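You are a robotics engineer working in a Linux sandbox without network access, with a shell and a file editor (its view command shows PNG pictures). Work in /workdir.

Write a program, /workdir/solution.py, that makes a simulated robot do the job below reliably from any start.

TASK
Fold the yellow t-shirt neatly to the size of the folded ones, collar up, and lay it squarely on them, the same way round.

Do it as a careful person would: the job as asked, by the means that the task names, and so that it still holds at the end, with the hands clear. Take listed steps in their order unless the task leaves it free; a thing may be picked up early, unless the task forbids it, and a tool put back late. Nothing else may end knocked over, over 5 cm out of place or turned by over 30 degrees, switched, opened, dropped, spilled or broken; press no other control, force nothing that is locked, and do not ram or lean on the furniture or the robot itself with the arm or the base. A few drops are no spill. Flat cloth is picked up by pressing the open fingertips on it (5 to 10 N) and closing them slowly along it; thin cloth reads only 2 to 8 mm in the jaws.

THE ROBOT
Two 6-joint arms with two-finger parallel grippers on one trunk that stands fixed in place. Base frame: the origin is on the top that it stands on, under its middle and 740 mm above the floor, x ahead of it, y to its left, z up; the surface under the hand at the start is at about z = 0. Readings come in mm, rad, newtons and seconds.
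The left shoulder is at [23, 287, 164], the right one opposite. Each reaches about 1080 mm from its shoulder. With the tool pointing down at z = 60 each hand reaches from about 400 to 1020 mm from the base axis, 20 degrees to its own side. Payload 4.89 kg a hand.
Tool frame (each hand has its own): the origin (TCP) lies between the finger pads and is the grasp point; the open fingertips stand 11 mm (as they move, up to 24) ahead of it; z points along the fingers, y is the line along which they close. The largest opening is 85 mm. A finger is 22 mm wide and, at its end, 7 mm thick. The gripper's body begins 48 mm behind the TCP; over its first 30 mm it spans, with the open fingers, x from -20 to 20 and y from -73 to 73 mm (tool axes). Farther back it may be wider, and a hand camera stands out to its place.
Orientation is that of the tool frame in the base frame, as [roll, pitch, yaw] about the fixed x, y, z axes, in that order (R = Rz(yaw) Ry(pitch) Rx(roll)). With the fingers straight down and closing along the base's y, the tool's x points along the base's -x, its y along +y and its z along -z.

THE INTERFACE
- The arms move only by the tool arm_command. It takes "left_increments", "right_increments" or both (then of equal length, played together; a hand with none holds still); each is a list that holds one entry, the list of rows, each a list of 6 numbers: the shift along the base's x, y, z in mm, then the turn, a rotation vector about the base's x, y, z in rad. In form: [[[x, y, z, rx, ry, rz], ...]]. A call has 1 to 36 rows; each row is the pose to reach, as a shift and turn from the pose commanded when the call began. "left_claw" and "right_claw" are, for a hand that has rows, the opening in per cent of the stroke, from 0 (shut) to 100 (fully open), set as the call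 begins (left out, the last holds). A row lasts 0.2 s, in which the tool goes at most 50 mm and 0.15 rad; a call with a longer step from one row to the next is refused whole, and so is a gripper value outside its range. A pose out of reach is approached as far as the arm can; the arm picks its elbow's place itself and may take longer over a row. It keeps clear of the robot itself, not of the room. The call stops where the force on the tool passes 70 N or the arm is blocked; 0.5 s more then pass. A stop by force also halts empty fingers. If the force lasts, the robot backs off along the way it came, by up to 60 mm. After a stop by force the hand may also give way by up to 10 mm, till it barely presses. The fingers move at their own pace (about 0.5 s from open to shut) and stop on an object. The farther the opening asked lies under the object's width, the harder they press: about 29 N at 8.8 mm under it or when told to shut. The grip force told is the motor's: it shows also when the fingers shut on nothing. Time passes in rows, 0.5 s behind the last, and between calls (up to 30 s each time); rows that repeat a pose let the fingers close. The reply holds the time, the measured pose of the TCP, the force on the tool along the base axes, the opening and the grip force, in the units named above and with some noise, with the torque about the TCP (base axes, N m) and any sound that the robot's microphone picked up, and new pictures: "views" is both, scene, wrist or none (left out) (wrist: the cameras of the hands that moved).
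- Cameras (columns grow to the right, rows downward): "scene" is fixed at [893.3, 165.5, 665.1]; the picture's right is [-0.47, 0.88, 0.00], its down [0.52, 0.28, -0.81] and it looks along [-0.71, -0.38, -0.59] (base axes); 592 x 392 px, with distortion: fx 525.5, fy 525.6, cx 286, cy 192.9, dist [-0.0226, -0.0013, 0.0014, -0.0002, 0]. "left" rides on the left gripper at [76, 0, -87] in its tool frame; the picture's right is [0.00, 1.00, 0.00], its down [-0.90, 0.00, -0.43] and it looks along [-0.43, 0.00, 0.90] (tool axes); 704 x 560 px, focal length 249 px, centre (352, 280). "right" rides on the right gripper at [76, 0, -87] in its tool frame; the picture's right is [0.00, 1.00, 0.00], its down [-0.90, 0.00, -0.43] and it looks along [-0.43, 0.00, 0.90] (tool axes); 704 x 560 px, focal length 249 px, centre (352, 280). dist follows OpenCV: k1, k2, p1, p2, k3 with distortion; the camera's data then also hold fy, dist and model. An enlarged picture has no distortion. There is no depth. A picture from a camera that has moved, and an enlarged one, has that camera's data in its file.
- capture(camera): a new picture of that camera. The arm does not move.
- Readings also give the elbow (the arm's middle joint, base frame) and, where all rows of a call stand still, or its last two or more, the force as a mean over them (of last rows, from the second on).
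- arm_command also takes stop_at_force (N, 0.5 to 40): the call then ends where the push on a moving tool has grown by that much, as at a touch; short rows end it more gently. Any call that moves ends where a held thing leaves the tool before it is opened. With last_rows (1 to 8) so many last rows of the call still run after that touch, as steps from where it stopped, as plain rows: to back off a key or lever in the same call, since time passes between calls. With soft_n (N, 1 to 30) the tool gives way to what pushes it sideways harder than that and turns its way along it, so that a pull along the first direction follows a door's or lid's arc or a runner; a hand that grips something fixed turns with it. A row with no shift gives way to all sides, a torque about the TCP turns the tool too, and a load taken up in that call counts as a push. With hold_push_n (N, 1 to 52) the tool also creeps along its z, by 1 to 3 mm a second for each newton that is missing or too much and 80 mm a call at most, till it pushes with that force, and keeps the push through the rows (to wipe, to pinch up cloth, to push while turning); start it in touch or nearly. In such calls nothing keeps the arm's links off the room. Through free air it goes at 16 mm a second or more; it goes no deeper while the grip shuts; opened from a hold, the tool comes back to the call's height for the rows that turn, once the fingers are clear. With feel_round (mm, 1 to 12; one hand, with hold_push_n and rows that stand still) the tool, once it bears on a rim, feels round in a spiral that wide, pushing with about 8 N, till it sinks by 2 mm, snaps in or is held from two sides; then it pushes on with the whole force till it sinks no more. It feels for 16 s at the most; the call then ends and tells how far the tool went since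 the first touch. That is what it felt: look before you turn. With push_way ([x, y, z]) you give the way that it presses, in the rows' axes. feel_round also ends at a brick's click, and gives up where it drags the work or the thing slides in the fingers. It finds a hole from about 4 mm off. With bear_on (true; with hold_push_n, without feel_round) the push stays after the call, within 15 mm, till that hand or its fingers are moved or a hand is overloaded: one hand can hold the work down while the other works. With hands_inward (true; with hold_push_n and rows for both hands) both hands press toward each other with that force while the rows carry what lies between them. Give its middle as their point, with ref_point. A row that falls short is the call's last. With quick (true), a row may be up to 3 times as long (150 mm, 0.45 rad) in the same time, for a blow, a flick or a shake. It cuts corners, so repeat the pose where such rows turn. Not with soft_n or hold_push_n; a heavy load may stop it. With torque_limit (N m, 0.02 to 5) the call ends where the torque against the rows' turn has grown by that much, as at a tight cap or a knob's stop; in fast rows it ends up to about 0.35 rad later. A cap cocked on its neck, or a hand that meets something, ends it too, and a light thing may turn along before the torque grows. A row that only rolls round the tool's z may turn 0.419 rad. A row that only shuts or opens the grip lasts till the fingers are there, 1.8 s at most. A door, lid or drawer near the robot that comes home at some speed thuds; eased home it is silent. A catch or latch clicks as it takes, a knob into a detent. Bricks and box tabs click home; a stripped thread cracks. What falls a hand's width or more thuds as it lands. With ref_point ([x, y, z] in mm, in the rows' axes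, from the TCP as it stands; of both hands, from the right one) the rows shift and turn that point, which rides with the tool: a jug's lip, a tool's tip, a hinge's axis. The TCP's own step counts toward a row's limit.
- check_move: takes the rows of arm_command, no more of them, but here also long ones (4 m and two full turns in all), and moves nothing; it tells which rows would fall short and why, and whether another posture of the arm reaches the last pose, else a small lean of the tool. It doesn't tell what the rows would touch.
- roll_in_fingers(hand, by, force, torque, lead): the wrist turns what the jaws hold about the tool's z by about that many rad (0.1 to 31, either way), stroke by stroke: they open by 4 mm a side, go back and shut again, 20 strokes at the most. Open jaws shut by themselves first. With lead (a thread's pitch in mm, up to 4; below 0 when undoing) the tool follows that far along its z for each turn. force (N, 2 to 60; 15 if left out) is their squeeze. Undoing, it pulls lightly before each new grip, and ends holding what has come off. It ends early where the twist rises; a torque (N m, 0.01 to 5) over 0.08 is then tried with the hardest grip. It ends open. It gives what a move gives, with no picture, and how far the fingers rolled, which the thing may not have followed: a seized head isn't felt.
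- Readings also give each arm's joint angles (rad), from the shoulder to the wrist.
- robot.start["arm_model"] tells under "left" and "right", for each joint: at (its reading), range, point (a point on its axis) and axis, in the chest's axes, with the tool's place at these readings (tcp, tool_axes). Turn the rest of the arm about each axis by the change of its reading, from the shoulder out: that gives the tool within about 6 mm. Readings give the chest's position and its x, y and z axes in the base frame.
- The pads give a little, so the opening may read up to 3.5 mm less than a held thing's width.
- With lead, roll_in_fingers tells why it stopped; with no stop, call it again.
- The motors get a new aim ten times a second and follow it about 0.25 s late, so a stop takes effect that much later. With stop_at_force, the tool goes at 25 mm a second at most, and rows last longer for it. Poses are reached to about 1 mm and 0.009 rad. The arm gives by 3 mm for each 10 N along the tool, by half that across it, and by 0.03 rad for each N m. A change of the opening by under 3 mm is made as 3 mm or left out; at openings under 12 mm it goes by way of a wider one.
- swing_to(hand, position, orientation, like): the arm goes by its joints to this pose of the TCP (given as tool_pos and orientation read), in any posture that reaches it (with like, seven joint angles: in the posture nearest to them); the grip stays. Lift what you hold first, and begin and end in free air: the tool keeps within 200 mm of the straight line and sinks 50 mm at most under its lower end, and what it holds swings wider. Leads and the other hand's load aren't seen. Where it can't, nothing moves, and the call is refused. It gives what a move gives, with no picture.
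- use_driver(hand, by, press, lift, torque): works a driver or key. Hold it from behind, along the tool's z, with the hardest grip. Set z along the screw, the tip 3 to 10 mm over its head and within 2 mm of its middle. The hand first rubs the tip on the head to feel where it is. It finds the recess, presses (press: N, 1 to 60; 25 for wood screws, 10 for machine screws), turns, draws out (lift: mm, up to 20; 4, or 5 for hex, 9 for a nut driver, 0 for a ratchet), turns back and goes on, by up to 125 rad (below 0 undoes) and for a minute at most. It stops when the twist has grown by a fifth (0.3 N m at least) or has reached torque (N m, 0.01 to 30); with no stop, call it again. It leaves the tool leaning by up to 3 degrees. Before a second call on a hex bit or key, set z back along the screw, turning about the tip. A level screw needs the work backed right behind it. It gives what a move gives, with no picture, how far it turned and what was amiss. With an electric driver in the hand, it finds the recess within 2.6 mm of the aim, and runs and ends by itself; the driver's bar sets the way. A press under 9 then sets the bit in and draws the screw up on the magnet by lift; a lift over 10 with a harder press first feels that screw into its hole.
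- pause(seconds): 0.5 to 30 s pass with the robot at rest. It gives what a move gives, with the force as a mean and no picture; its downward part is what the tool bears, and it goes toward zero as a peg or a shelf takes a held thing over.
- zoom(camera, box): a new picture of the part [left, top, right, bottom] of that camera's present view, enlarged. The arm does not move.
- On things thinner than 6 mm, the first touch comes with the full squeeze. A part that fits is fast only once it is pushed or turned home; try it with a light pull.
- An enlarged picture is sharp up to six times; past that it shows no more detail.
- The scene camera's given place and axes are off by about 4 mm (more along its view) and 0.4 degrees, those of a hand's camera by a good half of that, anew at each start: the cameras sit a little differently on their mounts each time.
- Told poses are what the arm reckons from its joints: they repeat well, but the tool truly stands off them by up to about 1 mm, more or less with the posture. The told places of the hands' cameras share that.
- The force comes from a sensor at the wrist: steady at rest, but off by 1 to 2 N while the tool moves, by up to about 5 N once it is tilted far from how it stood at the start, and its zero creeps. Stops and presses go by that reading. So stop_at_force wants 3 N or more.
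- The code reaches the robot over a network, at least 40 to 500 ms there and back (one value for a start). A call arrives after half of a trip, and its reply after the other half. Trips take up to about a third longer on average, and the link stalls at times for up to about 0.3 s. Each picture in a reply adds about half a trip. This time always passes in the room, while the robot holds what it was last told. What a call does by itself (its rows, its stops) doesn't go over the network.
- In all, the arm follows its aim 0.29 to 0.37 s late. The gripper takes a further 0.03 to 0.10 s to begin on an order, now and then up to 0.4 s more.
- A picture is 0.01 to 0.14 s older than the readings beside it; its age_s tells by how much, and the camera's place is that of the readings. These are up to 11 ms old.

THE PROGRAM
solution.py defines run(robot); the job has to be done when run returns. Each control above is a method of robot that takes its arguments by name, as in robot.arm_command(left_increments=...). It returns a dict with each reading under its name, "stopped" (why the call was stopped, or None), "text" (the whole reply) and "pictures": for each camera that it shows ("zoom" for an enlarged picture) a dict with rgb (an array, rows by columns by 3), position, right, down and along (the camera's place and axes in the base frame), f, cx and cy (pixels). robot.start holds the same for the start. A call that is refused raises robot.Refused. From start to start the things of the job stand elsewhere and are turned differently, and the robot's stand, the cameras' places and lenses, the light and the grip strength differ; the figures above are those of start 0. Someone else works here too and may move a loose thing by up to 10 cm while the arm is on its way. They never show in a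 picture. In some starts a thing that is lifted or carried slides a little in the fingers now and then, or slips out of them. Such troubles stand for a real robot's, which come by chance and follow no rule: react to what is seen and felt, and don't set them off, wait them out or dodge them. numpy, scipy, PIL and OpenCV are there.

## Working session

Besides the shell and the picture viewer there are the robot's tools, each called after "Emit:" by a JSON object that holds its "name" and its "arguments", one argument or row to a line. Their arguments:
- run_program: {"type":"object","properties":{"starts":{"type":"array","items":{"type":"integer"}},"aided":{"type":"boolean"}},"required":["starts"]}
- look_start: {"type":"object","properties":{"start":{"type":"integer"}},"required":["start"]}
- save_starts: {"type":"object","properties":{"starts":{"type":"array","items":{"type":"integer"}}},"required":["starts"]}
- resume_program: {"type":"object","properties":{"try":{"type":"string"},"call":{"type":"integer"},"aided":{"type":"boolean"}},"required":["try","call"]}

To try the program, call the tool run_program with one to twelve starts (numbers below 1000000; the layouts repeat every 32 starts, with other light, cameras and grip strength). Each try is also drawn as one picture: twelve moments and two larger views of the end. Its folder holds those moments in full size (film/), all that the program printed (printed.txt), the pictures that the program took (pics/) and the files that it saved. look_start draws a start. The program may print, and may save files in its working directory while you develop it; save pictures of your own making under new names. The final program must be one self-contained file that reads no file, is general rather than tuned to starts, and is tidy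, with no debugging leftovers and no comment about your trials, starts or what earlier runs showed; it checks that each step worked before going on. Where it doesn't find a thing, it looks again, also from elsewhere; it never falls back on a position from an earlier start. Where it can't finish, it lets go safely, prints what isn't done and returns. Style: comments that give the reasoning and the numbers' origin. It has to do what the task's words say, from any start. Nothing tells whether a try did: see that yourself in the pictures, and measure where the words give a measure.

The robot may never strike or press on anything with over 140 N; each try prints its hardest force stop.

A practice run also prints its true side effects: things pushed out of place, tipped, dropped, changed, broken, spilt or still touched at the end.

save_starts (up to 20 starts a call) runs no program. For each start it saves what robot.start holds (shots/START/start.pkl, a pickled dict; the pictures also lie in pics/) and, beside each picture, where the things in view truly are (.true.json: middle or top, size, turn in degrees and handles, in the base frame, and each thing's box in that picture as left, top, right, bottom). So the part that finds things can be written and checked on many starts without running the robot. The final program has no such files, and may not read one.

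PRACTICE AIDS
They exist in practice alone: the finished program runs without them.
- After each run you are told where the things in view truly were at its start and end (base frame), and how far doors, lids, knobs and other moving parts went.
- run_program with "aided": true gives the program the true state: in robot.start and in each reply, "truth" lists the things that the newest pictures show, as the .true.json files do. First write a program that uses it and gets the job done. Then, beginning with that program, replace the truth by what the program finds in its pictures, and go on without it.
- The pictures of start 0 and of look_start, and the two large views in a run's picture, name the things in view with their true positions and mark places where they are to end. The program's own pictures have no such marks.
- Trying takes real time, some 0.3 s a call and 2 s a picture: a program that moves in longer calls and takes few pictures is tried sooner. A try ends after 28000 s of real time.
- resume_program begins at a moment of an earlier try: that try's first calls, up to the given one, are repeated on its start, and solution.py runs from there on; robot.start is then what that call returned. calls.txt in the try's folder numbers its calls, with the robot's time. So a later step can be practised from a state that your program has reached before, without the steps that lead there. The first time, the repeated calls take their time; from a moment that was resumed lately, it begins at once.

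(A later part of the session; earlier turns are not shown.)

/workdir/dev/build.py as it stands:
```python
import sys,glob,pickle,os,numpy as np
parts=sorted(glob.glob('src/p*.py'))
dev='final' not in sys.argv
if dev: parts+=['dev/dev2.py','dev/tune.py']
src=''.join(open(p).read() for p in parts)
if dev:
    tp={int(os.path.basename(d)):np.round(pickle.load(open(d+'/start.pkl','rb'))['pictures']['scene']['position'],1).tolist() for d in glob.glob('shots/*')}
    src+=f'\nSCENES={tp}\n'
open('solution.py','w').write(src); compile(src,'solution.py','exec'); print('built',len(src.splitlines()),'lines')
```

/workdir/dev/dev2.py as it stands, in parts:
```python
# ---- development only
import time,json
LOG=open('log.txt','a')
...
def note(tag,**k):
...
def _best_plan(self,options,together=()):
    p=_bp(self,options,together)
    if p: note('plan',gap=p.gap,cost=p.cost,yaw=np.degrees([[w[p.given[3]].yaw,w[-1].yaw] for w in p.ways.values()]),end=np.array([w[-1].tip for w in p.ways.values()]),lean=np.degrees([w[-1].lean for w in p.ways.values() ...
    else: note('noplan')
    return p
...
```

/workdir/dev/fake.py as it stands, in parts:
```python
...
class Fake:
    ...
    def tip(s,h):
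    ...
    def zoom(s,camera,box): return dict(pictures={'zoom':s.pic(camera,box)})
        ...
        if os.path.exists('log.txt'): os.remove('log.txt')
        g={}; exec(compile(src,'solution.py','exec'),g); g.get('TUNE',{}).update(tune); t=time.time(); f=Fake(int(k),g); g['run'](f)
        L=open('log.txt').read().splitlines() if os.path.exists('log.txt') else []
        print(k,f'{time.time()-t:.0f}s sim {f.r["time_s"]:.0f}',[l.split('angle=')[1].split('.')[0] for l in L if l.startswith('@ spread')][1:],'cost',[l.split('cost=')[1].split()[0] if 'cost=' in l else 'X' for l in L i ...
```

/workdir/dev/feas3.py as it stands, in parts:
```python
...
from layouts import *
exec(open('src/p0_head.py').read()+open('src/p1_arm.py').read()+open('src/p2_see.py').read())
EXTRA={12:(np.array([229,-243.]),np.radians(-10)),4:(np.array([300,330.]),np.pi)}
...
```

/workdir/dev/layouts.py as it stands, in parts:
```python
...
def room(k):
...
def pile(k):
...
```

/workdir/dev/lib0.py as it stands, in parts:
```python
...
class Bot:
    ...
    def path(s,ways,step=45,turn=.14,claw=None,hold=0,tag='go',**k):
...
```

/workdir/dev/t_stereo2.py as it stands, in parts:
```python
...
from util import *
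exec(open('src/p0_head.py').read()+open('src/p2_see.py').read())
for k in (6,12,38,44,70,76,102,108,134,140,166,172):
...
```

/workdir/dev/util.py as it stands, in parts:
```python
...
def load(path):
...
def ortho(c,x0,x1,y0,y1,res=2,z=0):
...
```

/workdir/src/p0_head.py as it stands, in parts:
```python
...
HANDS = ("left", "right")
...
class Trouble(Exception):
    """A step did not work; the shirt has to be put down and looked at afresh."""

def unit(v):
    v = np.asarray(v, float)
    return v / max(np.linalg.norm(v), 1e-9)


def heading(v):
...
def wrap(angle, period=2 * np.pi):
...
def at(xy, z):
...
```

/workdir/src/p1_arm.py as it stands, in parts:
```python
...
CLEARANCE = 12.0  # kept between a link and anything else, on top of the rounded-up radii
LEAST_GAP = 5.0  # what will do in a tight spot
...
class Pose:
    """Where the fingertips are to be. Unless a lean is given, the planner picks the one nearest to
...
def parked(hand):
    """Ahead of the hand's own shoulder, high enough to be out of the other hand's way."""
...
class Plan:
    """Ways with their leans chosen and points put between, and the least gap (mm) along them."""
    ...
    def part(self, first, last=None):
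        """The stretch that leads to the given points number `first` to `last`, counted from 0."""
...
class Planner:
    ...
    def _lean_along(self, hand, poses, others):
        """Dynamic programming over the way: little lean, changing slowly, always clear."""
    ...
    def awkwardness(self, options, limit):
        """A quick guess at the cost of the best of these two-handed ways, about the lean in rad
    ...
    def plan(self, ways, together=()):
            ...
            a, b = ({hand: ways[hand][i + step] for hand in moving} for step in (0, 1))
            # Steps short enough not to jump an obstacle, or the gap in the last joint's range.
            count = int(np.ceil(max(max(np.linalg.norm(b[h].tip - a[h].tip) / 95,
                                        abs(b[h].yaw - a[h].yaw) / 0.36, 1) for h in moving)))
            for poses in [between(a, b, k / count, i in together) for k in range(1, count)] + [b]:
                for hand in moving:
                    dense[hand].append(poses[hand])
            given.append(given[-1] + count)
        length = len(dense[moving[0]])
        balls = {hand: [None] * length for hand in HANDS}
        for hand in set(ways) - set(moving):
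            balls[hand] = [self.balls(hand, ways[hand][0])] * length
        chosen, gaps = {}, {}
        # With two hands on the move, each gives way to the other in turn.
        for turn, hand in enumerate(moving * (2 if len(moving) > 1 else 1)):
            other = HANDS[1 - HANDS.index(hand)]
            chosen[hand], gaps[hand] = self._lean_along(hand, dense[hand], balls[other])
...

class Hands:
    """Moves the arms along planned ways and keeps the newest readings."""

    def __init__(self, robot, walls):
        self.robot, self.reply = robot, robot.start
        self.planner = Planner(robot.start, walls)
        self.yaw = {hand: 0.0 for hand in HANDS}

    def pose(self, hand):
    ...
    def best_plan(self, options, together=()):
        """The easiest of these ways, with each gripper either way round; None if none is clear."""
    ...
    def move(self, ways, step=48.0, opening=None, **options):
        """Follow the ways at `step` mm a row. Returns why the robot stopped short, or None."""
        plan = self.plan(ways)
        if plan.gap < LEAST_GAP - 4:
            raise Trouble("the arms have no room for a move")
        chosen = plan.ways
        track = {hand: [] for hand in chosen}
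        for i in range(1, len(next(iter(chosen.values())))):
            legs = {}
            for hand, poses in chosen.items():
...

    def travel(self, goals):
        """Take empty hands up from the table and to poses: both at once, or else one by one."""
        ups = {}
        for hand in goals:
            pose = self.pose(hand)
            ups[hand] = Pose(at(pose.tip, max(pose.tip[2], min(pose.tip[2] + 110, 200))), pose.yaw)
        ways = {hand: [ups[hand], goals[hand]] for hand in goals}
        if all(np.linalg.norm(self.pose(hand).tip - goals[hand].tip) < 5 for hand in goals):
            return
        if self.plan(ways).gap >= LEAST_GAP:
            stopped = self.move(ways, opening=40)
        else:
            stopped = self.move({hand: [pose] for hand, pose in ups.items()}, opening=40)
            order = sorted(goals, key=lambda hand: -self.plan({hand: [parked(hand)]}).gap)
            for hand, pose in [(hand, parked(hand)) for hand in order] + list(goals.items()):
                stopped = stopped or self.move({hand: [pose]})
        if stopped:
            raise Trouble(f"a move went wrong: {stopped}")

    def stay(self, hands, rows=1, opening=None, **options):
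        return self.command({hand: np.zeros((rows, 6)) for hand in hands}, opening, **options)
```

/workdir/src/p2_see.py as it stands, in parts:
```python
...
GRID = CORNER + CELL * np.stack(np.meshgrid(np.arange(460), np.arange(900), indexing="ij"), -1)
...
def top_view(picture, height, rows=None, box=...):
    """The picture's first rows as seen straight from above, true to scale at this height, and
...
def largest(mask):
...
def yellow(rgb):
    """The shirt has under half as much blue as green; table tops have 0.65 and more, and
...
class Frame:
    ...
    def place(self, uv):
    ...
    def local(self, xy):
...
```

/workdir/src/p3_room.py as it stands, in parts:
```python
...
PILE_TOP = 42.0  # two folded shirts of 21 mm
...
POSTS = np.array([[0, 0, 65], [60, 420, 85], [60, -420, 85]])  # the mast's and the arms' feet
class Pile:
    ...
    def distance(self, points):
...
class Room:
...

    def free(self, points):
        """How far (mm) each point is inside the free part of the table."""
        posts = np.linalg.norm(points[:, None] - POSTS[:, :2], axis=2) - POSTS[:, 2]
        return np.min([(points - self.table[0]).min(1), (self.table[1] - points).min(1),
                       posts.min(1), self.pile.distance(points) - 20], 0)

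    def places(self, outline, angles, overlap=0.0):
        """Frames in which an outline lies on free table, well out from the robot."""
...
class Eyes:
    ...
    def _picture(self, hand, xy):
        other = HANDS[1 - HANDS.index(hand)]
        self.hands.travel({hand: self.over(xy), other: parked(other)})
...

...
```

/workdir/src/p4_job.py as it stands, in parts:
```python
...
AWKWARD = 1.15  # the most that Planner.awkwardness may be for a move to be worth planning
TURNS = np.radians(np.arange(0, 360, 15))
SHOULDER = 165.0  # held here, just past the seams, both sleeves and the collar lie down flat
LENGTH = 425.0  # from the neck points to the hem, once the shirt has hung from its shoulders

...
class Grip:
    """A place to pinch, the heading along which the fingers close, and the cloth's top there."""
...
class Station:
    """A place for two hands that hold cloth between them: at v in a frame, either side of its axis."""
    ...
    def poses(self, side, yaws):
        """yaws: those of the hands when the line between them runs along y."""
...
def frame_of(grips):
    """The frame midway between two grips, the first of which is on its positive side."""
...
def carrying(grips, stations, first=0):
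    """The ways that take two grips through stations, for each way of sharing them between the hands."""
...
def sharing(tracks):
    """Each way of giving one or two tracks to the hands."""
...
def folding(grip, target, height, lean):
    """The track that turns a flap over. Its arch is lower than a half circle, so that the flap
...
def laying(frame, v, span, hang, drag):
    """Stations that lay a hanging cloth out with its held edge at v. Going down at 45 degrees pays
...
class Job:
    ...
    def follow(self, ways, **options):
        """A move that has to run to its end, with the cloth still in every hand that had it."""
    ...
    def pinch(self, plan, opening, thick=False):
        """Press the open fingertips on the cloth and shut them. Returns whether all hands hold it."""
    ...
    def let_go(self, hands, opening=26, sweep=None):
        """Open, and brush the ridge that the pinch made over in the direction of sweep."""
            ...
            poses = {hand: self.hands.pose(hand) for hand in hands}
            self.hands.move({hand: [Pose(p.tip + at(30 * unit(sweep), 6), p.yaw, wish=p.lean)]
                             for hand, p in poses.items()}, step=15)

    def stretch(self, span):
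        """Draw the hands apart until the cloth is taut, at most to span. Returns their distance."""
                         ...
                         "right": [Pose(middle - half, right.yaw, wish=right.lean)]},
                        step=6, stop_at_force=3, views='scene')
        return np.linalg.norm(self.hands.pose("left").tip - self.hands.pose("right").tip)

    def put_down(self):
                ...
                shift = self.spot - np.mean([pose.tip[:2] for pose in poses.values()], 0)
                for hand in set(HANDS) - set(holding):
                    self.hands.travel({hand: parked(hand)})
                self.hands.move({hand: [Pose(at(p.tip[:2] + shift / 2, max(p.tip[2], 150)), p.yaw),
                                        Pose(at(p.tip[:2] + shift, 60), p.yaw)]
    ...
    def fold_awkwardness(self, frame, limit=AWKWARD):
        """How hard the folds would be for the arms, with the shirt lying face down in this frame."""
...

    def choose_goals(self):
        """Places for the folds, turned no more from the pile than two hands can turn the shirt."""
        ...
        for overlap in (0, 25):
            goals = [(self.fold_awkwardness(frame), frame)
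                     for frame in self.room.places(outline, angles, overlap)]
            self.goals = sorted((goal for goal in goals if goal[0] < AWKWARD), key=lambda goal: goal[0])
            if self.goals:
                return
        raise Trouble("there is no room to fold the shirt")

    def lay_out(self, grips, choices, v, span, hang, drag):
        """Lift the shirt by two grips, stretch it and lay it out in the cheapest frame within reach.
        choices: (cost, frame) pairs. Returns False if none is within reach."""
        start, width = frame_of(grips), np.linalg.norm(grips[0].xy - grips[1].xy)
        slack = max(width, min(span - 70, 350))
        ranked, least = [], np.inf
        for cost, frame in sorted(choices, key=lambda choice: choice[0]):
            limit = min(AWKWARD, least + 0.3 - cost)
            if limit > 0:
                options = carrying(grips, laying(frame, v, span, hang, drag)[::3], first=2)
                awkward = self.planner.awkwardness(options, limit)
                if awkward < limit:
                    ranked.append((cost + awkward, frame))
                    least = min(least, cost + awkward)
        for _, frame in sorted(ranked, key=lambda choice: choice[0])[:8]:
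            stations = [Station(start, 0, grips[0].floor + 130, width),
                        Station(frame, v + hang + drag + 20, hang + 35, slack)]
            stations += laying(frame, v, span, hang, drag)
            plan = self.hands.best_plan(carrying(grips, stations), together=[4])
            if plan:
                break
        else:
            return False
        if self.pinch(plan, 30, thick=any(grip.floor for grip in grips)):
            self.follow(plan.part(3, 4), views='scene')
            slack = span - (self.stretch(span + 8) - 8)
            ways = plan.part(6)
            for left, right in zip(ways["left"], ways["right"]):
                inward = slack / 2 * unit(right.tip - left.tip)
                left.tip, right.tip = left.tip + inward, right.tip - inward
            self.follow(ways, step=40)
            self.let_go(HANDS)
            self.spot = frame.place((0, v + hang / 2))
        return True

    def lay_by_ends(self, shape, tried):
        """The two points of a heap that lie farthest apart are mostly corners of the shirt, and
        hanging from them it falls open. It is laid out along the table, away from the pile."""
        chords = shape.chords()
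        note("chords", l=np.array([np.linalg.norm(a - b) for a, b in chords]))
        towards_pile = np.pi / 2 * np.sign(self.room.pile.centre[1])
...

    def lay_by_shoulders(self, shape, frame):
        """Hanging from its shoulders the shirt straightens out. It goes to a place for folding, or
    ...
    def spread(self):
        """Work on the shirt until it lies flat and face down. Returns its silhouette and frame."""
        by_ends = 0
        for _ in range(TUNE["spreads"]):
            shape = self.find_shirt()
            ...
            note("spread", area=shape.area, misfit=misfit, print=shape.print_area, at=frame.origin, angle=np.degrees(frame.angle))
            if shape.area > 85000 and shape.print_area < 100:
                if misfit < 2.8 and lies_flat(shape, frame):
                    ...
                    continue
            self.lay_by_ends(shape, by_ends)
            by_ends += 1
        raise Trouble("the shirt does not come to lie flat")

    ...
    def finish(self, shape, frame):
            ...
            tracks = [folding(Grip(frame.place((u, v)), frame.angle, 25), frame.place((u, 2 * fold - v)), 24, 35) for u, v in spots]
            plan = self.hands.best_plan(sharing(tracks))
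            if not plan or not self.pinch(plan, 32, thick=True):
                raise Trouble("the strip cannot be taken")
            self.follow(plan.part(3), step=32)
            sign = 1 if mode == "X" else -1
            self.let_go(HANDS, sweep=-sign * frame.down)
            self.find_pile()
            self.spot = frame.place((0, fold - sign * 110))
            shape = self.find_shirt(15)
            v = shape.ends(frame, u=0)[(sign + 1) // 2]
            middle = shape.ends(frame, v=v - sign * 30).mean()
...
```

```bash
cd /workdir && python3 - <<'E'
p='src/p4_job.py'; s=open(p).read()
a=s.index("    def lay_out(self"); b=s.index("    def lay_by_shoulders")
s=s[:a]+'''    def lay_out(self, grips, choices, v, span, hang, drag):
        """Lift the shirt by two grips, stretch it and lay it out in the cheapest frame within reach.
        choices: (cost, frame) pairs. Returns False if none is within reach."""
        start, width = frame_of(grips), np.linalg.norm(grips[0].xy - grips[1].xy)
        ranked, least = [], np.inf
        for cost, frame in sorted(choices, key=lambda choice: choice[0]):
            stations = laying(frame, v, span, hang, drag)
            sheet = frame.place([(u, stations[0].v) for u in range(-150, 151, 30)])
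            cost += 0.01 * max(30 - self.room.from_posts(sheet).min(), 0)
            limit = min(AWKWARD, least + 0.4 - cost)
            if limit > 0:
                awkward = self.planner.awkwardness(carrying(grips, stations[::3], first=2), limit)
                if awkward < limit:
                    ranked.append((cost + awkward, cost, frame))
                    least = min(least, cost + awkward)
        best = (np.inf, None, None)
        for guess, cost, frame in sorted(ranked, key=lambda choice: choice[0])[:10]:
            if guess + 0.15 < best[0]:
                stations = laying(frame, v, span, hang, drag)
                stations[:0] = [Station(start, 0, max(grip.floor for grip in grips) + 130, width),
                                Station(frame, stations[0].v, stations[0].z, width)]
                plan = self.hands.best_plan(carrying(grips, stations), together=[4])
                if plan and cost + plan.cost < best[0]:
                    best = cost + plan.cost, plan, frame
        _, plan, frame = best
        if plan:
            note("lay", cost=plan.cost, angle=np.degrees(frame.angle), at=frame.origin)
        if plan and self.pinch(plan, 30, thick=any(grip.floor for grip in grips)):
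            self.follow(plan.part(3, 4))
            slack = span - (self.stretch(span + 8) - 8)
            ways = plan.part(6)
            for left, right in zip(ways["left"], ways["right"]):
                inward = slack / 2 * unit(right.tip - left.tip)
                left.tip, right.tip = left.tip + inward, right.tip - inward
            self.follow(ways, step=40)
            self.let_go(HANDS)
            self.spot = frame.place((0, v + hang / 2))
        return plan is not None

    def lay_by_ends(self, shape):
        """Tips that lie far apart and low are mostly corners of the shirt rather than folds, and
        hanging from them it falls open. It is laid out along the table, away from the pile."""
        tips = shape.tips()
        heights = self.eyes.heights(shape) if shape.area < HEAPED else np.zeros(len(shape.points))
        high = [heights[np.linalg.norm(shape.points - tip, axis=1) < 65].mean() for tip in tips]
        pairs = sorted(itertools.combinations(range(len(tips)), 2), key=lambda pair: (
            6 * (high[pair[0]] + high[pair[1]]) - np.linalg.norm(tips[pair[0]] - tips[pair[1]])))
        note("tips", tips=tips, high=np.array(high), pair=pairs[0])
        towards_pile = np.pi / 2 * np.sign(self.room.pile.centre[1])
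        outline = np.array([[-205, 0], [205, 0], [205, 80], [110, 320], [-110, 320], [-205, 80]])
        choices = [(0.6 * abs(wrap(frame.angle - towards_pile)), frame)
                   for frame in self.room.places(outline, TURNS, overlap=10)]
        for pair in pairs[:4]:
            ends, grips = tips[list(pair)], []
            for end in ends:
                xy = end + 15 * unit(shape.centre - end)
                floor = PILE_TOP * (self.room.pile.distance(xy) < 5)
                grips.append(Grip(xy, heading(ends[0] - ends[1]), 30, floor))
            # The bulk of the shirt is to trail, so that the side that was up stays up.
            if frame_of(grips).local(shape.centre)[1] < 0:
                grips.reverse()
            span = max(420, np.linalg.norm(ends[0] - ends[1]) + 10)
            if self.lay_out(grips, choices, 0, span, 345, 10):
                return
        raise Trouble("the shirt lies out of the arms' reach")

'''+s[b:]
s=s.replace("""        by_ends = 0
        for _ in range(TUNE""","""        for _ in range(TUNE""").replace("""            self.lay_by_ends(shape, by_ends)
            by_ends += 1
""","""            self.lay_by_ends(shape)
""").replace("shape.area > 85000","shape.area > HEAPED")
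s=s.replace("LENGTH = 425.0","HEAPED = 80000.0  # a shirt that covers fewer mm2 than this, of 133 000, shows no usable outline\nLENGTH = 425.0")
s=s.replace("step=6, stop_at_force=3, views='scene')","step=6, stop_at_force=3)")
s=s.replace('''            self.hands.move({hand: [Pose(p.tip + at(30 * unit(sweep), 6), p.yaw, wish=p.lean)]
                             for hand, p in poses.items()}, step=15)
''','''            ways = {hand: [Pose(p.tip + at(30 * unit(sweep), 6), p.yaw, wish=p.lean)]
                    for hand, p in poses.items()}
            if self.hands.plan(ways).gap >= LEAST_GAP:
                self.hands.move(ways, step=15)
''')
s=s.replace('''    def choose_goals(self):''','''    def choose_goals(self):''')
s=s.replace('''            goals = [(self.fold_awkwardness(frame), frame)
                     for frame in self.room.places(outline, angles, overlap)]
            self.goals = sorted((goal for goal in goals if goal[0] < AWKWARD), key=lambda goal: goal[0])
''','''            goals = [(self.fold_awkwardness(frame), frame)
                     for frame in self.room.places(outline, angles, overlap)]
            self.goals = sorted(((cost + 0.5 * max(abs(wrap(frame.angle - facing)) - 0.9, 0), frame)
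                                 for cost, frame in goals if cost < AWKWARD), key=lambda goal: goal[0])
''')
open(p,'w').write(s)

p='src/p3_room.py'; s=open(p).read()
s=s.replace('''    def free(self, points):
        """How far (mm) each point is inside the free part of the table."""
        posts = np.linalg.norm(points[:, None] - POSTS[:, :2], axis=2) - POSTS[:, 2]
''','''    @staticmethod
    def from_posts(points):
        return (np.linalg.norm(points[:, None] - POSTS[:, :2], axis=2) - POSTS[:, 2]).min(1)

    def free(self, points):
        """How far (mm) each point is inside the free part of the table."""
''').replace("posts.min(1), self.pile","self.from_posts(points), self.pile")
open(p,'w').write(s)

p='src/p1_arm.py'; s=open(p).read()
a=s.index("        length = len(dense[moving[0]])"); b=s.index("class Hands:")
s=s[:a]+'''        resting = {hand: self.balls(hand, ways[hand][0]) for hand in ways if hand not in moving}
        plan = self._settle(dense, given, resting, moving)
        if len(moving) > 1 and plan.gap < CLEARANCE:
            plan = min(plan, self._settle(dense, given, resting, moving[::-1]), key=lambda p: p.cost)
        return plan

    def _settle(self, dense, given, resting, order):
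        """With two hands on the move, each gives way to the other in turn."""
        balls = {hand: [resting.get(hand)] * (given[-1] + 1) for hand in HANDS}
        chosen, gaps = dict.fromkeys(dense), {}
        for turn, hand in enumerate(order * len(order)):
            chosen[hand], gaps[hand] = self._lean_along(hand, dense[hand], balls[other_than(hand)])
            balls[hand] = [self.balls(hand, pose) for pose in chosen[hand]]
            if turn == 1 and min(min(g) for g in gaps.values()) >= CLEARANCE + 6:
                break
        # A way may begin in a tight spot, as long as it gets no tighter.
        return Plan(chosen, given, min(min(g[1:]) + max(CLEARANCE - g[0], 0) for g in gaps.values()))


'''+s[b:]
s=s.replace('''        plan = self.plan(ways)
        if plan.gap < LEAST_GAP - 4:
            raise''','''        plan = self.plan(ways)
        if plan.gap < 0:
            plan = self.plan({hand: [Pose(p.tip, p.yaw, None, p.wish) for p in way]
                              for hand, way in ways.items()})
        if plan.gap < 0:
            raise''')
a=s.index("    def travel(self, goals):"); b=s.index("    def stay(self")
s=s[:a]+'''    def travel(self, goals):
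        """Take both empty hands up from the table and to poses: at once if there is room, or else
        one after the other by way of their own sides."""
        now = {hand: self.pose(hand) for hand in HANDS}
        if all(np.linalg.norm(now[hand].tip - goals[hand].tip) < 5 for hand in HANDS):
            return
        routes = []
        for rise in (110, 50, 180):
            ups = {hand: Pose(at(p.tip, max(p.tip[2], min(p.tip[2] + rise, 200))), p.yaw)
                   for hand, p in now.items()}
            routes.append({hand: [ups[hand], goals[hand]] for hand in HANDS})
            for first, second in (HANDS, HANDS[::-1]):
                aside = Pose(parked(first).tip, now[first].yaw)
                routes.append({first: [ups[first], aside, parked(first), parked(first), goals[first]],
                               second: [ups[second]] * 2 + [Pose(parked(second).tip, now[second].yaw),
                                                            parked(second), goals[second]]})
        ways = next((ways for ways in routes if self.plan(ways).gap >= LEAST_GAP), None)
        stopped = self.move(ways or max(routes, key=lambda ways: self.plan(ways).gap), opening=40)
        if stopped:
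            raise Trouble(f"a move went wrong: {stopped}")

'''+s[b:]
open(p,'w').write(s)
p='src/p0_head.py'; s=open(p).read()
s=s.replace('''def unit(v):''','''def other_than(hand):
    return HANDS[1 - HANDS.index(hand)]


def unit(v):''')
open(p,'w').write(s)
p='src/p3_room.py'; s=open(p).read()
s=s.replace("other = HANDS[1 - HANDS.index(hand)]","other = other_than(hand)")
open(p,'w').write(s)
p='src/p4_job.py'; s=open(p).read()
s=s.replace('''                for hand in set(HANDS) - set(holding):
                    self.hands.travel({hand: parked(hand)})
''','''                for hand in set(HANDS) - set(holding):
                    self.hands.move({hand: [parked(hand)]}, opening=40)
''')
open(p,'w').write(s)
p='dev/fake.py'; s=open(p).read()
s=s.replace("s.A=A\n","s.A=A\n        g['relief']=lambda pics,mask: 40.-30*(np.linalg.norm(g['GRID'][mask]-B,axis=1)<70)\n")
s=s.replace("""[l.split('cost=')[1].split()[0] if 'cost=' in l else 'X' for l in L if l.startswith(('@ plan','@ noplan'))]""","""' '.join(l.split('cost=')[1].split()[0] if 'cost=' in l else 'X' for l in L if l.startswith(('@ lay','@ plan','@ noplan')))""")
s=s.replace("g['run'](f)\n","import io,contextlib\n        with contextlib.redirect_stdout(io.StringIO()): g['run'](f)\n")
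open(p,'w').write(s)
p='dev/dev2.py'; s=open(p).read()
s=s.replace("    if p: note('plan'","    if sys._getframe(1).f_code.co_name=='lay_out': pass\n    elif p: note('plan'").replace("import time,json","import time,json,sys")
open(p,'w').write(s)
E
cat > dev/tune.py <<'E'
TUNE=dict(spreads=4,misfit=4.6,side_lean=20,finish='S',over=10,short=5,t_inset=18,t_grip=(40,8,0,70),t_sweep=1)
VARS={}
E
cat > dev/all.sh <<'E'
cd /workdir; export OMP_NUM_THREADS=1 OPENBLAS_NUM_THREADS=1
(python3 dev/fake.py $(seq 0 2 31) "$@" > tmp/all0.txt 2>&1 & python3 dev/fake.py $(seq 1 2 31) "$@" > tmp/all1.txt 2>&1; wait); cat tmp/all0.txt tmp/all1.txt | sort -n | cut -c1-190
E
python3 dev/build.py && bash dev/all.sh
```

```text
built 1314 lines
0 12s sim 126 ['222', '224'] cost 0.4 0.7 0.3 0.5 0.9 ['@ result off=[-1, 11, 1, 2] fill=1.0 print=0.0 cpu=12']
1 10s sim 129 ['222', '239'] cost 0.4 0.4 0.3 0.6 0.9 ['@ result off=[0, 11, 0, 3] fill=1.0 print=0.0 cpu=10']
2 14s sim 134 ['222', '89'] cost 0.4 0.1 0.3 0.0 1.6 ['@ result off=[-1, 11, 1, 2] fill=1.0 print=0.0 cpu=14']
3 30s sim 129 ['222', '119'] cost 0.4 0.4 0.4 0.2 1.6 ['@ trouble why=the arms have no room for a move cpu=20']
4 10s sim 128 ['222', '239'] cost 0.3 0.4 0.3 0.6 0.9 ['@ result off=[-1, 13, 1, 3] fill=1.0 print=0.0 cpu=10']
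5 23s sim 141 ['222', '255'] cost 0.8 0.3 0.1 0.4 1.3 ['@ result off=[-1, 11, 1, 2] fill=1.0 print=0.0 cpu=23']
6 16s sim 127 ['42', '-0'] cost 0.6 0.6 0.0 0.0 1.4 ['@ result off=[-1, 12, 1, 1] fill=1.0 print=0.0 cpu=15']
7 12s sim 126 ['222', '149'] cost 0.3 0.7 0.4 0.3 0.4 ['@ result off=[-1, 11, 1, 2] fill=1.0 print=0.0 cpu=12']
8 13s sim 131 ['222', '224'] cost 0.6 0.8 0.4 0.6 0.9 ['@ result off=[-1, 11, 1, 1] fill=1.0 print=0.0 cpu=13']
9 13s sim 129 ['222', '209'] cost 0.4 0.6 0.4 0.4 1.0 ['@ result off=[-1, 11, 1, 2] fill=1.0 print=0.0 cpu=13']
10 18s sim 138 ['222', '104'] cost 0.3 0.2 0.4 0.0 1.6 ['@ result off=[-1, 11, 0, 2] fill=1.0 print=0.0 cpu=18']
11 11s sim 132 ['222', '239'] cost 0.6 0.4 0.3 0.6 1.2 ['@ result off=[-1, 11, 1, 2] fill=1.0 print=0.0 cpu=11']
12 14s sim 105 ['42', '-0'] cost 0.8 0.6 0.0 0.0 X ['@ trouble why=the strip cannot be taken cpu=14']
13 11s sim 126 ['222', '225'] cost 0.4 0.4 0.3 0.4 0.6 ['@ result off=[-1, 11, 1, 2] fill=1.0 print=0.0 cpu=11']
14 16s sim 134 ['222', '225'] cost 0.6 0.9 0.6 0.5 1.3 ['@ result off=[-1, 12, 0, 2] fill=1.0 print=0.0 cpu=16']
15 10s sim 128 ['222', '240'] cost 0.4 0.3 0.2 0.6 1.0 ['@ result off=[-1, 11, 1, 2] fill=1.0 print=0.0 cpu=10']
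16 31s sim 131 ['222', '119'] cost 0.9 0.7 0.4 0.3 1.7 ['@ trouble why=the arms have no room for a move cpu=23']
17 9s sim 126 ['222', '240'] cost 0.3 0.6 0.3 0.4 1.2 ['@ result off=[-1, 12, 1, 2] fill=1.0 print=0.0 cpu=9']
18 11s sim 130 ['222', '255'] cost 0.4 0.1 0.0 0.4 1.0 ['@ result off=[-1, 11, 1, 2] fill=1.0 print=0.0 cpu=11']
19 11s sim 125 ['222', '225'] cost 0.4 0.4 0.3 0.4 0.7 ['@ result off=[0, 11, 0, 1] fill=1.0 print=0.0 cpu=11']
20 22s sim 108 ['222', '134'] cost 0.7 0.9 0.5 0.7 X ['@ trouble why=the strip cannot be taken cpu=21']
21 12s sim 132 ['222', '240'] cost 0.4 0.3 0.2 0.6 0.9 ['@ trouble why=a shirt cannot be seen whole cpu=11']
22 11s sim 125 ['222', '240'] cost 0.4 0.3 0.2 0.3 0.9 ['@ result off=[-1, 11, 1, 1] fill=1.0 print=0.0 cpu=11']
23 20s sim 110 ['222', '119'] cost 0.8 0.7 0.4 0.3 X ['@ trouble why=the strip cannot be taken cpu=19']
24 13s sim 129 ['222', '239'] cost 0.6 0.6 0.4 0.8 0.7 ['@ result off=[-1, 11, 0, 1] fill=1.0 print=0.0 cpu=13']
25 11s sim 129 ['222', '240'] cost 0.3 0.6 0.3 0.4 1.1 ['@ result off=[-1, 11, 1, 2] fill=1.0 print=0.0 cpu=11']
26 10s sim 127 ['222', '149'] cost 0.4 0.7 0.4 0.3 0.9 ['@ result off=[-1, 11, 1, 2] fill=1.0 print=0.0 cpu=10']
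27 12s sim 132 ['222', '240'] cost 0.4 0.3 0.2 0.3 1.6 ['@ result off=[-1, 12, 1, 1] fill=1.0 print=0.0 cpu=12']
28 15s sim 129 ['222', '239'] cost 1.5 0.6 0.4 0.8 0.7 ['@ result off=[-1, 11, 1, 1] fill=1.0 print=0.0 cpu=15']
29 11s sim 127 ['222', '209'] cost 0.6 0.6 0.4 0.4 0.9 ['@ result off=[-1, 11, 1, 2] fill=1.0 print=0.0 cpu=11']
30 19s sim 135 ['222', '119'] cost 0.6 0.6 0.4 0.1 1.3 ['@ result off=[-1, 11, 1, 2] fill=1.0 print=0.0 cpu=19']
31 13s sim 129 ['222', '239'] cost 0.4 0.7 0.4 0.4 1.0 ['@ result off=[-1, 10, 1, 2] fill=1.0 print=0.0 cpu=13']
```

```bash
cd /workdir && cat > dev/tune.py <<'E'
TUNE=dict(spreads=3,misfit=4.6,side_lean=20,finish='S',over=10,short=5,t_inset=18,t_grip=(40,8,0,70),t_sweep=1)
VARS={0:{},1:dict(over=22,short=0,side_lean=35),13:dict(side_lean=0),19:dict(over=0,short=12),
4:dict(finish='X'),9:dict(finish='X',t_grip=(50,16,0,70),t_sweep=0,side_lean=35),15:dict(finish='X',t_grip=(40,14,45,76),side_lean=0),17:dict(finish='X',t_grip=(44,14,90,80),t_sweep=0),
22:dict(finish='Y'),25:dict(finish='Y',t_grip=(30,4,0,70),t_sweep=0,t_inset=12,side_lean=35),29:dict(finish='Y',t_grip=(40,14,45,76),side_lean=0),31:dict(finish='Y',t_grip=(44,14,90,80),t_sweep=0)}
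E
python3 dev/build.py && export OMP_NUM_THREADS=1 && (python3 dev/fake.py 0 1 13 19 4 9 & python3 dev/fake.py 15 17 22 25 29 31; wait) | cut -c1-200; grep -h '^@' tmp/f21/log.txt | tail -4 | cut -c1-200
```

```text
built 1316 lines
0 13s sim 126 ['222', '224'] cost 0.4 0.7 0.3 0.5 0.9 ['@ result off=[-1, 11, 1, 2] fill=1.0 print=0.0 cpu=13']
15 15s sim 98 ['222', '240'] cost 0.4 0.3 0.1 0.6 X ['@ trouble why=the strip cannot be taken cpu=15']
1 13s sim 130 ['222', '239'] cost 0.4 0.4 0.3 0.6 0.9 ['@ result off=[0, 11, 0, 3] fill=1.0 print=0.0 cpu=12']
17 12s sim 97 ['222', '240'] cost 0.3 0.6 0.3 0.4 X ['@ trouble why=the strip cannot be taken cpu=12']
13 11s sim 126 ['222', '225'] cost 0.4 0.4 0.3 0.4 0.6 ['@ result off=[-1, 11, 1, 2] fill=1.0 print=0.0 cpu=11']
22 13s sim 145 ['222', '240'] cost 0.4 0.3 0.2 0.3 1.4 0.7 ['@ result off=[-1, 11, 1, 1] fill=1.0 print=0.0 cpu=13']
19 11s sim 124 ['222', '225'] cost 0.4 0.4 0.3 0.4 0.7 ['@ result off=[0, 11, 0, 1] fill=1.0 print=0.0 cpu=11']
25 18s sim 149 ['222', '240'] cost 0.3 0.6 0.3 0.4 1.8 0.6 ['@ result off=[-1, 11, 1, 2] fill=1.0 print=0.0 cpu=18']
4 13s sim 98 ['222', '239'] cost 0.3 0.4 0.3 0.6 X ['@ trouble why=the strip cannot be taken cpu=13']
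29 17s sim 147 ['222', '209'] cost 0.6 0.6 0.4 0.3 1.1 0.9 ['@ result off=[-1, 11, 1, 2] fill=1.0 print=0.0 cpu=17']
9 16s sim 103 ['222', '209'] cost 0.4 0.6 0.4 0.4 X ['@ trouble why=the strip cannot be taken cpu=15']
31 14s sim 98 ['222', '239'] cost 0.4 0.7 0.4 0.4 X ['@ trouble why=the strip cannot be taken cpu=14']
@ side side=-1 spots=[] cpu=10
@ strip length=422.1 widths=[[-93, 91], [-92, 90], [-92, 91], [-92, 92]] cpu=10
@ plan gap=18.8 cost=0.9 yaw=[[-30, -85], [150, 95]] end=[[232, 453, 66], [245, 303, 66]] lean=[[28, 16], [40, 0]] cpu=10
@ trouble why=a shirt cannot be seen whole cpu=11
```

```bash
cd /workdir && python3 - <<'E'
p='src/p4_job.py'; s=open(p).read()
s=s.replace('''            plan = self.hands.best_plan(sharing(tracks))
            if not plan or not self.pinch(plan, 32, thick=True):
                raise Trouble("the strip cannot be taken")
            self.follow(plan.part(3), step=32)
            sign = 1 if mode == "X" else -1
            self.let_go(HANDS, sweep=-sign * frame.down)
''','''            plan = self.hands.best_plan(sharing(tracks))
            if not plan and mode == "X":
                v = shape.ends(frame, u=0)[1] - 11
                plan = self.hands.best_plan(sharing([folding(Grip(frame.place((0, v)), frame.angle, 25), frame.place((0, 2 * fold - v)), 24, 35)]))
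            if not plan or not self.pinch(plan, 32, thick=True):
                raise Trouble("the strip cannot be taken")
            self.follow(plan.part(3), step=32)
            sign = 1 if mode == "X" else -1
            self.let_go(list(plan.ways), sweep=-sign * frame.down)
''')
open(p,'w').write(s)
E
cat > dev/tune.py <<'E'
TUNE=dict(spreads=3,misfit=4.6,side_lean=20,finish='S',over=10,short=5,t_inset=18,t_grip=(40,8,0,70),t_sweep=1)
VARS={0:{},1:dict(over=22,short=0,side_lean=35),13:dict(side_lean=0),19:dict(over=0,short=12),7:dict(over=30,side_lean=35),24:dict(side_lean=0),
4:dict(finish='X'),9:dict(finish='X',t_grip=(50,16,0,70),t_sweep=0,side_lean=35),15:dict(finish='X',t_grip=(40,14,45,76),side_lean=0),
22:dict(finish='Y'),25:dict(finish='Y',t_grip=(30,4,0,70),t_sweep=0,t_inset=12,side_lean=35),29:dict(finish='Y',t_grip=(44,14,90,80),t_sweep=0,side_lean=0)}
E
python3 dev/build.py && export OMP_NUM_THREADS=1 && (python3 dev/fake.py 4 9 15 & python3 dev/fake.py 29 7 24; wait) | cut -c1-200
```

```text
built 1319 lines
4 15s sim 141 ['222', '239'] cost 0.3 0.4 0.3 0.6 X 0.1 0.7 ['@ result off=[-1, 13, 1, 3] fill=1.0 print=0.0 cpu=15']
29 16s sim 144 ['222', '209'] cost 0.6 0.6 0.4 0.3 1.1 1.1 ['@ result off=[-1, 11, 1, 2] fill=1.0 print=0.0 cpu=16']
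7 13s sim 127 ['222', '149'] cost 0.3 0.7 0.4 0.3 0.4 ['@ result off=[-1, 11, 1, 2] fill=1.0 print=0.0 cpu=13']
9 17s sim 148 ['222', '209'] cost 0.4 0.6 0.4 0.4 X 0.2 0.9 ['@ result off=[-1, 11, 1, 2] fill=1.0 print=0.0 cpu=17']
24 13s sim 129 ['222', '239'] cost 0.6 0.6 0.3 0.8 0.7 ['@ result off=[-1, 11, 0, 1] fill=1.0 print=0.0 cpu=13']
15 17s sim 145 ['222', '240'] cost 0.4 0.3 0.1 0.6 X 0.2 1.1 ['@ result off=[-1, 11, 1, 2] fill=1.0 print=0.0 cpu=17']
```

Emit:
{"name": "run_program", "arguments": {
  "starts": [0,1,13,19,7,24,4,9,15,22,25,29]
}}

```text
start 0: the program ran to its end; ended at 177 s after 61 calls; force stops 0; side effects: none; picture: runs/015_start0/film.png
truly, at the start (base frame, mm): yellow t-shirt middle [361.0, -59.0, 26.0], its own corners (two of the hem, then the upper outer ends) [[344.0, -52.0, 1.0], [374.0, -111.0, 1.0], [393.0, -149.0, 5.0], [300.0, 18.0, 1.0]], the middle of its top edge [353.0, -174.0, 1.0], 24% lying open; folded teal t-shirt middle [279.0, 293.0, 31.0], turned 122.0 degrees; folded blue t-shirt middle [274.0, 288.0, 10.0], turned 120.0 degrees
truly, at the end (base frame, mm): yellow t-shirt middle [265.0, 295.0, 57.0], its own corners (two of the hem, then the upper outer ends) [[189.0, 209.0, 48.0], [156.0, 264.0, 57.0], [274.0, 293.0, 46.0], [322.0, 238.0, 56.0]], the middle of its top edge [190.0, 247.0, 70.0], 26% lying open

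start 1: the program ran to its end; ended at 181 s after 61 calls; force stops 0; side effects: none; picture: runs/015_start1/film.png
truly, at the start (base frame, mm): yellow t-shirt middle [243.0, 7.0, 26.0], its own corners (two of the hem, then the upper outer ends) [[224.0, 6.0, 1.0], [279.0, -32.0, 1.0], [314.0, -55.0, 5.0], [152.0, 46.0, 1.0]], the middle of its top edge [292.0, -97.0, 1.0], 24% lying open; folded teal t-shirt middle [338.0, 373.0, 31.0], turned 104.0 degrees; folded blue t-shirt middle [328.0, 360.0, 10.0], turned 101.0 degrees
truly, at the end (base frame, mm): yellow t-shirt middle [324.0, 368.0, 57.0], its own corners (two of the hem, then the upper outer ends) [[209.0, 305.0, 19.0], [200.0, 372.0, 26.0], [336.0, 473.0, 42.0], [388.0, 286.0, 50.0]], the middle of its top edge [246.0, 355.0, 65.0], 24% lying open

start 13: the program ran to its end; ended at 185 s after 61 calls; force stops 0; side effects: none; picture: runs/015_start13/film.png
truly, at the start (base frame, mm): yellow t-shirt middle [302.0, -30.0, 26.0], its own corners (two of the hem, then the upper outer ends) [[283.0, -30.0, 1.0], [334.0, -73.0, 1.0], [366.0, -100.0, 5.0], [215.0, 18.0, 1.0]], the middle of its top edge [340.0, -139.0, 1.0], 24% lying open; folded teal t-shirt middle [372.0, 292.0, 31.0], turned 96.0 degrees; folded blue t-shirt middle [360.0, 284.0, 10.0], turned 93.0 degrees
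truly, at the end (base frame, mm): yellow t-shirt middle [349.0, 296.0, 52.0], its own corners (two of the hem, then the upper outer ends) [[233.0, 239.0, 18.0], [235.0, 408.0, 10.0], [382.0, 256.0, 49.0], [346.0, 329.0, 59.0]], the middle of its top edge [259.0, 275.0, 55.0], 28% lying open

start 19: the program ran to its end; ended at 152 s after 61 calls; force stops 0; side effects: none; picture: runs/015_start19/film.png
truly, at the start (base frame, mm): yellow t-shirt middle [310.0, -84.0, 26.0], its own corners (two of the hem, then the upper outer ends) [[293.0, -74.0, 1.0], [317.0, -137.0, 1.0], [332.0, -176.0, 5.0], [258.0, 0.0, 1.0]], the middle of its top edge [289.0, -197.0, 1.0], 24% lying open; folded teal t-shirt middle [371.0, 338.0, 31.0], turned 80.0 degrees; folded blue t-shirt middle [361.0, 340.0, 10.0], turned 77.0 degrees
truly, at the end (base frame, mm): yellow t-shirt middle [354.0, 349.0, 55.0], its own corners (two of the hem, then the upper outer ends) [[254.0, 347.0, 40.0], [260.0, 444.0, 7.0], [363.0, 337.0, 58.0], [364.0, 388.0, 59.0]], the middle of its top edge [273.0, 355.0, 75.0], 25% lying open

start 7: the program ran to its end; ended at 160 s after 61 calls; force stops 0; side effects: none; picture: runs/015_start7/film.png
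truly, at the start (base frame, mm): yellow t-shirt middle [360.0, -27.0, 26.0], its own corners (two of the hem, then the upper outer ends) [[342.0, -25.0, 1.0], [388.0, -73.0, 1.0], [417.0, -103.0, 5.0], [279.0, 30.0, 1.0]], the middle of its top edge [386.0, -139.0, 1.0], 24% lying open; folded teal t-shirt middle [412.0, 228.0, 31.0], turned 98.0 degrees; folded blue t-shirt middle [400.0, 218.0, 10.0], turned 96.0 degrees
truly, at the end (base frame, mm): yellow t-shirt middle [394.0, 223.0, 55.0], its own corners (two of the hem, then the upper outer ends) [[287.0, 205.0, 41.0], [297.0, 221.0, 46.0], [405.0, 281.0, 50.0], [428.0, 128.0, 31.0]], the middle of its top edge [321.0, 213.0, 78.0], 24% lying open

start 24: the program ran to its end; ended at 162 s after 42 calls; force stops 0; side effects: none; picture: runs/015_start24/film.png
truly, at the start (base frame, mm): yellow t-shirt middle [211.0, -81.0, 26.0], its own corners (two of the hem, then the upper outer ends) [[192.0, -77.0, 1.0], [234.0, -129.0, 1.0], [260.0, -162.0, 5.0], [135.0, -17.0, 1.0]], the middle of its top edge [226.0, -195.0, 1.0], 24% lying open; folded teal t-shirt middle [365.0, 287.0, 31.0], turned 92.0 degrees; folded blue t-shirt middle [355.0, 282.0, 10.0], turned 89.0 degrees
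truly, at the end (base frame, mm): yellow t-shirt middle [325.0, -200.0, 11.0], its own corners (two of the hem, then the upper outer ends) [[92.0, -111.0, 7.0], [264.0, -5.0, 2.0], [522.0, -214.0, 1.0], [331.0, -182.0, 1.0]], the middle of its top edge [471.0, -334.0, 5.0], 50% lying open; folded teal t-shirt middle [365.0, 287.0, 31.0], turned 92.0 degrees; folded blue t-shirt middle [355.0, 282.0, 10.0], turned 89.0 degrees
not done: the shirt does not come to lie flat

start 4: the program ran to its end; ended at 192 s after 69 calls; force stops 0; side effects: none; picture: runs/015_start4/film.png
truly, at the start (base frame, mm): yellow t-shirt middle [236.0, -14.0, 26.0], its own corners (two of the hem, then the upper outer ends) [[217.0, -10.0, 1.0], [259.0, -62.0, 1.0], [286.0, -95.0, 5.0], [160.0, 49.0, 1.0]], the middle of its top edge [252.0, -128.0, 1.0], 24% lying open
truly, at the end (base frame, mm): yellow t-shirt middle [263.0, 363.0, 64.0], its own corners (two of the hem, then the upper outer ends) [[214.0, 279.0, 37.0], [237.0, 446.0, 44.0], [263.0, 403.0, 46.0], [265.0, 342.0, 57.0]], the middle of its top edge [179.0, 381.0, 43.0], 25% lying open

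start 9: the program ran to its end; ended at 190 s after 68 calls; force stops 0; side effects: none; picture: runs/015_start9/film.png
truly, at the start (base frame, mm): yellow t-shirt middle [309.0, -103.0, 26.0], its own corners (two of the hem, then the upper outer ends) [[291.0, -100.0, 1.0], [334.0, -151.0, 1.0], [361.0, -183.0, 5.0], [232.0, -42.0, 1.0]], the middle of its top edge [329.0, -217.0, 1.0], 24% lying open
truly, at the end (base frame, mm): yellow t-shirt middle [304.0, 298.0, 58.0], its own corners (two of the hem, then the upper outer ends) [[308.0, 193.0, 42.0], [230.0, 357.0, 42.0], [272.0, 326.0, 47.0], [235.0, 301.0, 64.0]], the middle of its top edge [189.0, 247.0, 43.0], 31% lying open

start 15: the program ran to its end; ended at 194 s after 69 calls; force stops 0; side effects: none; picture: runs/015_start15/film.png
truly, at the start (base frame, mm): yellow t-shirt middle [370.0, -73.0, 26.0], its own corners (two of the hem, then the upper outer ends) [[353.0, -66.0, 1.0], [385.0, -124.0, 1.0], [406.0, -161.0, 5.0], [306.0, 3.0, 1.0]], the middle of its top edge [367.0, -188.0, 1.0], 24% lying open; folded teal t-shirt middle [300.0, 351.0, 31.0], turned 101.0 degrees; folded blue t-shirt middle [290.0, 339.0, 10.0], turned 98.0 degrees
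truly, at the end (base frame, mm): yellow t-shirt middle [334.0, 357.0, 57.0], its own corners (two of the hem, then the upper outer ends) [[317.0, 289.0, 47.0], [264.0, 441.0, 17.0], [306.0, 354.0, 55.0], [278.0, 381.0, 63.0]], the middle of its top edge [220.0, 314.0, 43.0], 31% lying open

start 22: the program ran to its end; ended at 161 s after 64 calls; force stops 0; side effects: none; picture: runs/015_start22/film.png
truly, at the start (base frame, mm): yellow t-shirt middle [299.0, 90.0, 26.0], its own corners (two of the hem, then the upper outer ends) [[281.0, 95.0, 1.0], [321.0, 41.0, 1.0], [346.0, 8.0, 5.0], [226.0, 157.0, 1.0]], the middle of its top edge [311.0, -24.0, 1.0], 24% lying open; folded teal t-shirt middle [313.0, 344.0, 31.0], turned 94.0 degrees; folded blue t-shirt middle [301.0, 338.0, 10.0], turned 91.0 degrees
truly, at the end (base frame, mm): yellow t-shirt middle [196.0, -180.0, 13.0], its own corners (two of the hem, then the upper outer ends) [[228.0, -230.0, 12.0], [114.0, -178.0, 13.0], [127.0, -193.0, 12.0], [249.0, -243.0, 11.0]], the middle of its top edge [148.0, -258.0, 23.0], 30% lying open; folded teal t-shirt middle [313.0, 344.0, 31.0], turned 94.0 degrees; folded blue t-shirt middle [301.0, 338.0, 10.0], turned 91.0 degrees
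not done: a move went wrong: stopped in row 3 (left hand): the arm was blocked (upper arm on something outside); the commanded pose is now the measured one

start 25: the program ran to its end; ended at 138 s after 51 calls; force stops 0; side effects: none; picture: runs/015_start25/film.png
truly, at the start (base frame, mm): yellow t-shirt middle [328.0, 47.0, 26.0], its own corners (two of the hem, then the upper outer ends) [[311.0, 55.0, 1.0], [338.0, -6.0, 1.0], [356.0, -44.0, 5.0], [270.0, 127.0, 1.0]], the middle of its top edge [315.0, -68.0, 1.0], 24% lying open; folded teal t-shirt middle [336.0, 285.0, 31.0], turned 71.0 degrees; folded blue t-shirt middle [327.0, 283.0, 10.0], turned 69.0 degrees
truly, at the end (base frame, mm): yellow t-shirt middle [227.0, -32.0, 7.0], its own corners (two of the hem, then the upper outer ends) [[157.0, -233.0, 9.0], [69.0, -195.0, 20.0], [282.0, 30.0, 35.0], [264.0, 56.0, 7.0]], the middle of its top edge [335.0, 127.0, 2.0], 57% lying open; folded teal t-shirt middle [336.0, 285.0, 31.0], turned 71.0 degrees; folded blue t-shirt middle [327.0, 283.0, 10.0], turned 69.0 degrees
not done: the strip cannot be taken

start 29: the program ran to its end; ended at 113 s after 53 calls; force stops 0; side effects: none; picture: runs/015_start29/film.png
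truly, at the start (base frame, mm): yellow t-shirt middle [301.0, 23.0, 26.0], its own corners (two of the hem, then the upper outer ends) [[282.0, 27.0, 1.0], [324.0, -25.0, 1.0], [350.0, -58.0, 5.0], [225.0, 87.0, 1.0]], the middle of its top edge [317.0, -91.0, 1.0], 24% lying open; folded teal t-shirt middle [306.0, 251.0, 31.0], turned 101.0 degrees; folded blue t-shirt middle [295.0, 239.0, 10.0], turned 99.0 degrees
truly, at the end (base frame, mm): yellow t-shirt middle [332.0, -132.0, 5.0], its own corners (two of the hem, then the upper outer ends) [[209.0, -353.0, 6.0], [67.0, -118.0, 11.0], [323.0, 69.0, 1.0], [518.0, -240.0, 1.0]], the middle of its top edge [499.0, -37.0, 2.0], 91% lying open
not done: a shirt cannot be seen whole
EXC Trouble('a shirt cannot be seen whole')
```

```bash
cd /workdir; cat > dev/mont.py <<'E'
# usage: mont.py RUN starts first:last [width] ; zooms of the shirt by number among the 'look' zooms
import sys; sys.path.insert(0,'dev')
from util import *
exec(open('src/p0_head.py').read()+open('src/p2_see.py').read())
def tile(p,half=280,z=4,res=1.5):
    c=load(p); rgb,seen=top_view(c,z); m=largest(yellow(rgb)&seen)
    if m.sum()<500: return None
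    P=GRID[m]; ce=(P.min(0)+P.max(0))/2
    g=190/max(np.percentile(rgb[m][:,0],90),1)
    return np.clip(ortho(c,ce[0]-half,ce[0]+half,ce[1]-half,ce[1]+half,res=res,z=z)*g,0,255).astype(np.uint8)
def zooms(run,k): return sorted(glob.glob(f'runs/{run}_start{k}/pics/*zoom.png'))
if __name__=='__main__':
    run=sys.argv[1]; ks=sys.argv[2].split(','); idx=[int(i) for i in sys.argv[3].split(',')]; ims=[];lab=[]
    o=dict(w=260,half=280,z=4,cols=len(idx)); o.update({a.split('=')[0]:int(a.split('=')[1]) for a in sys.argv[4:]})
    for k in ks:
        ps=zooms(run,k)
        for i in idx:
            t=tile(ps[i],o['half'],o['z'],min(1.5,2*o['half']/o['w'])) if -len(ps)<=i<len(ps) else None
            ims.append(t if t is not None else np.zeros((9,9,3),np.uint8)); lab.append(f'{k}:{i}')
    sheet(ims,o['cols'],'tmp/a.png',w=o['w'],labels=lab)
E
python3 dev/mont.py 015 0,1,13,19,7,24,4,9,15,22,25,29 -1 w=380 half=170 z=50 cols=4
```

```text
(no output)
```

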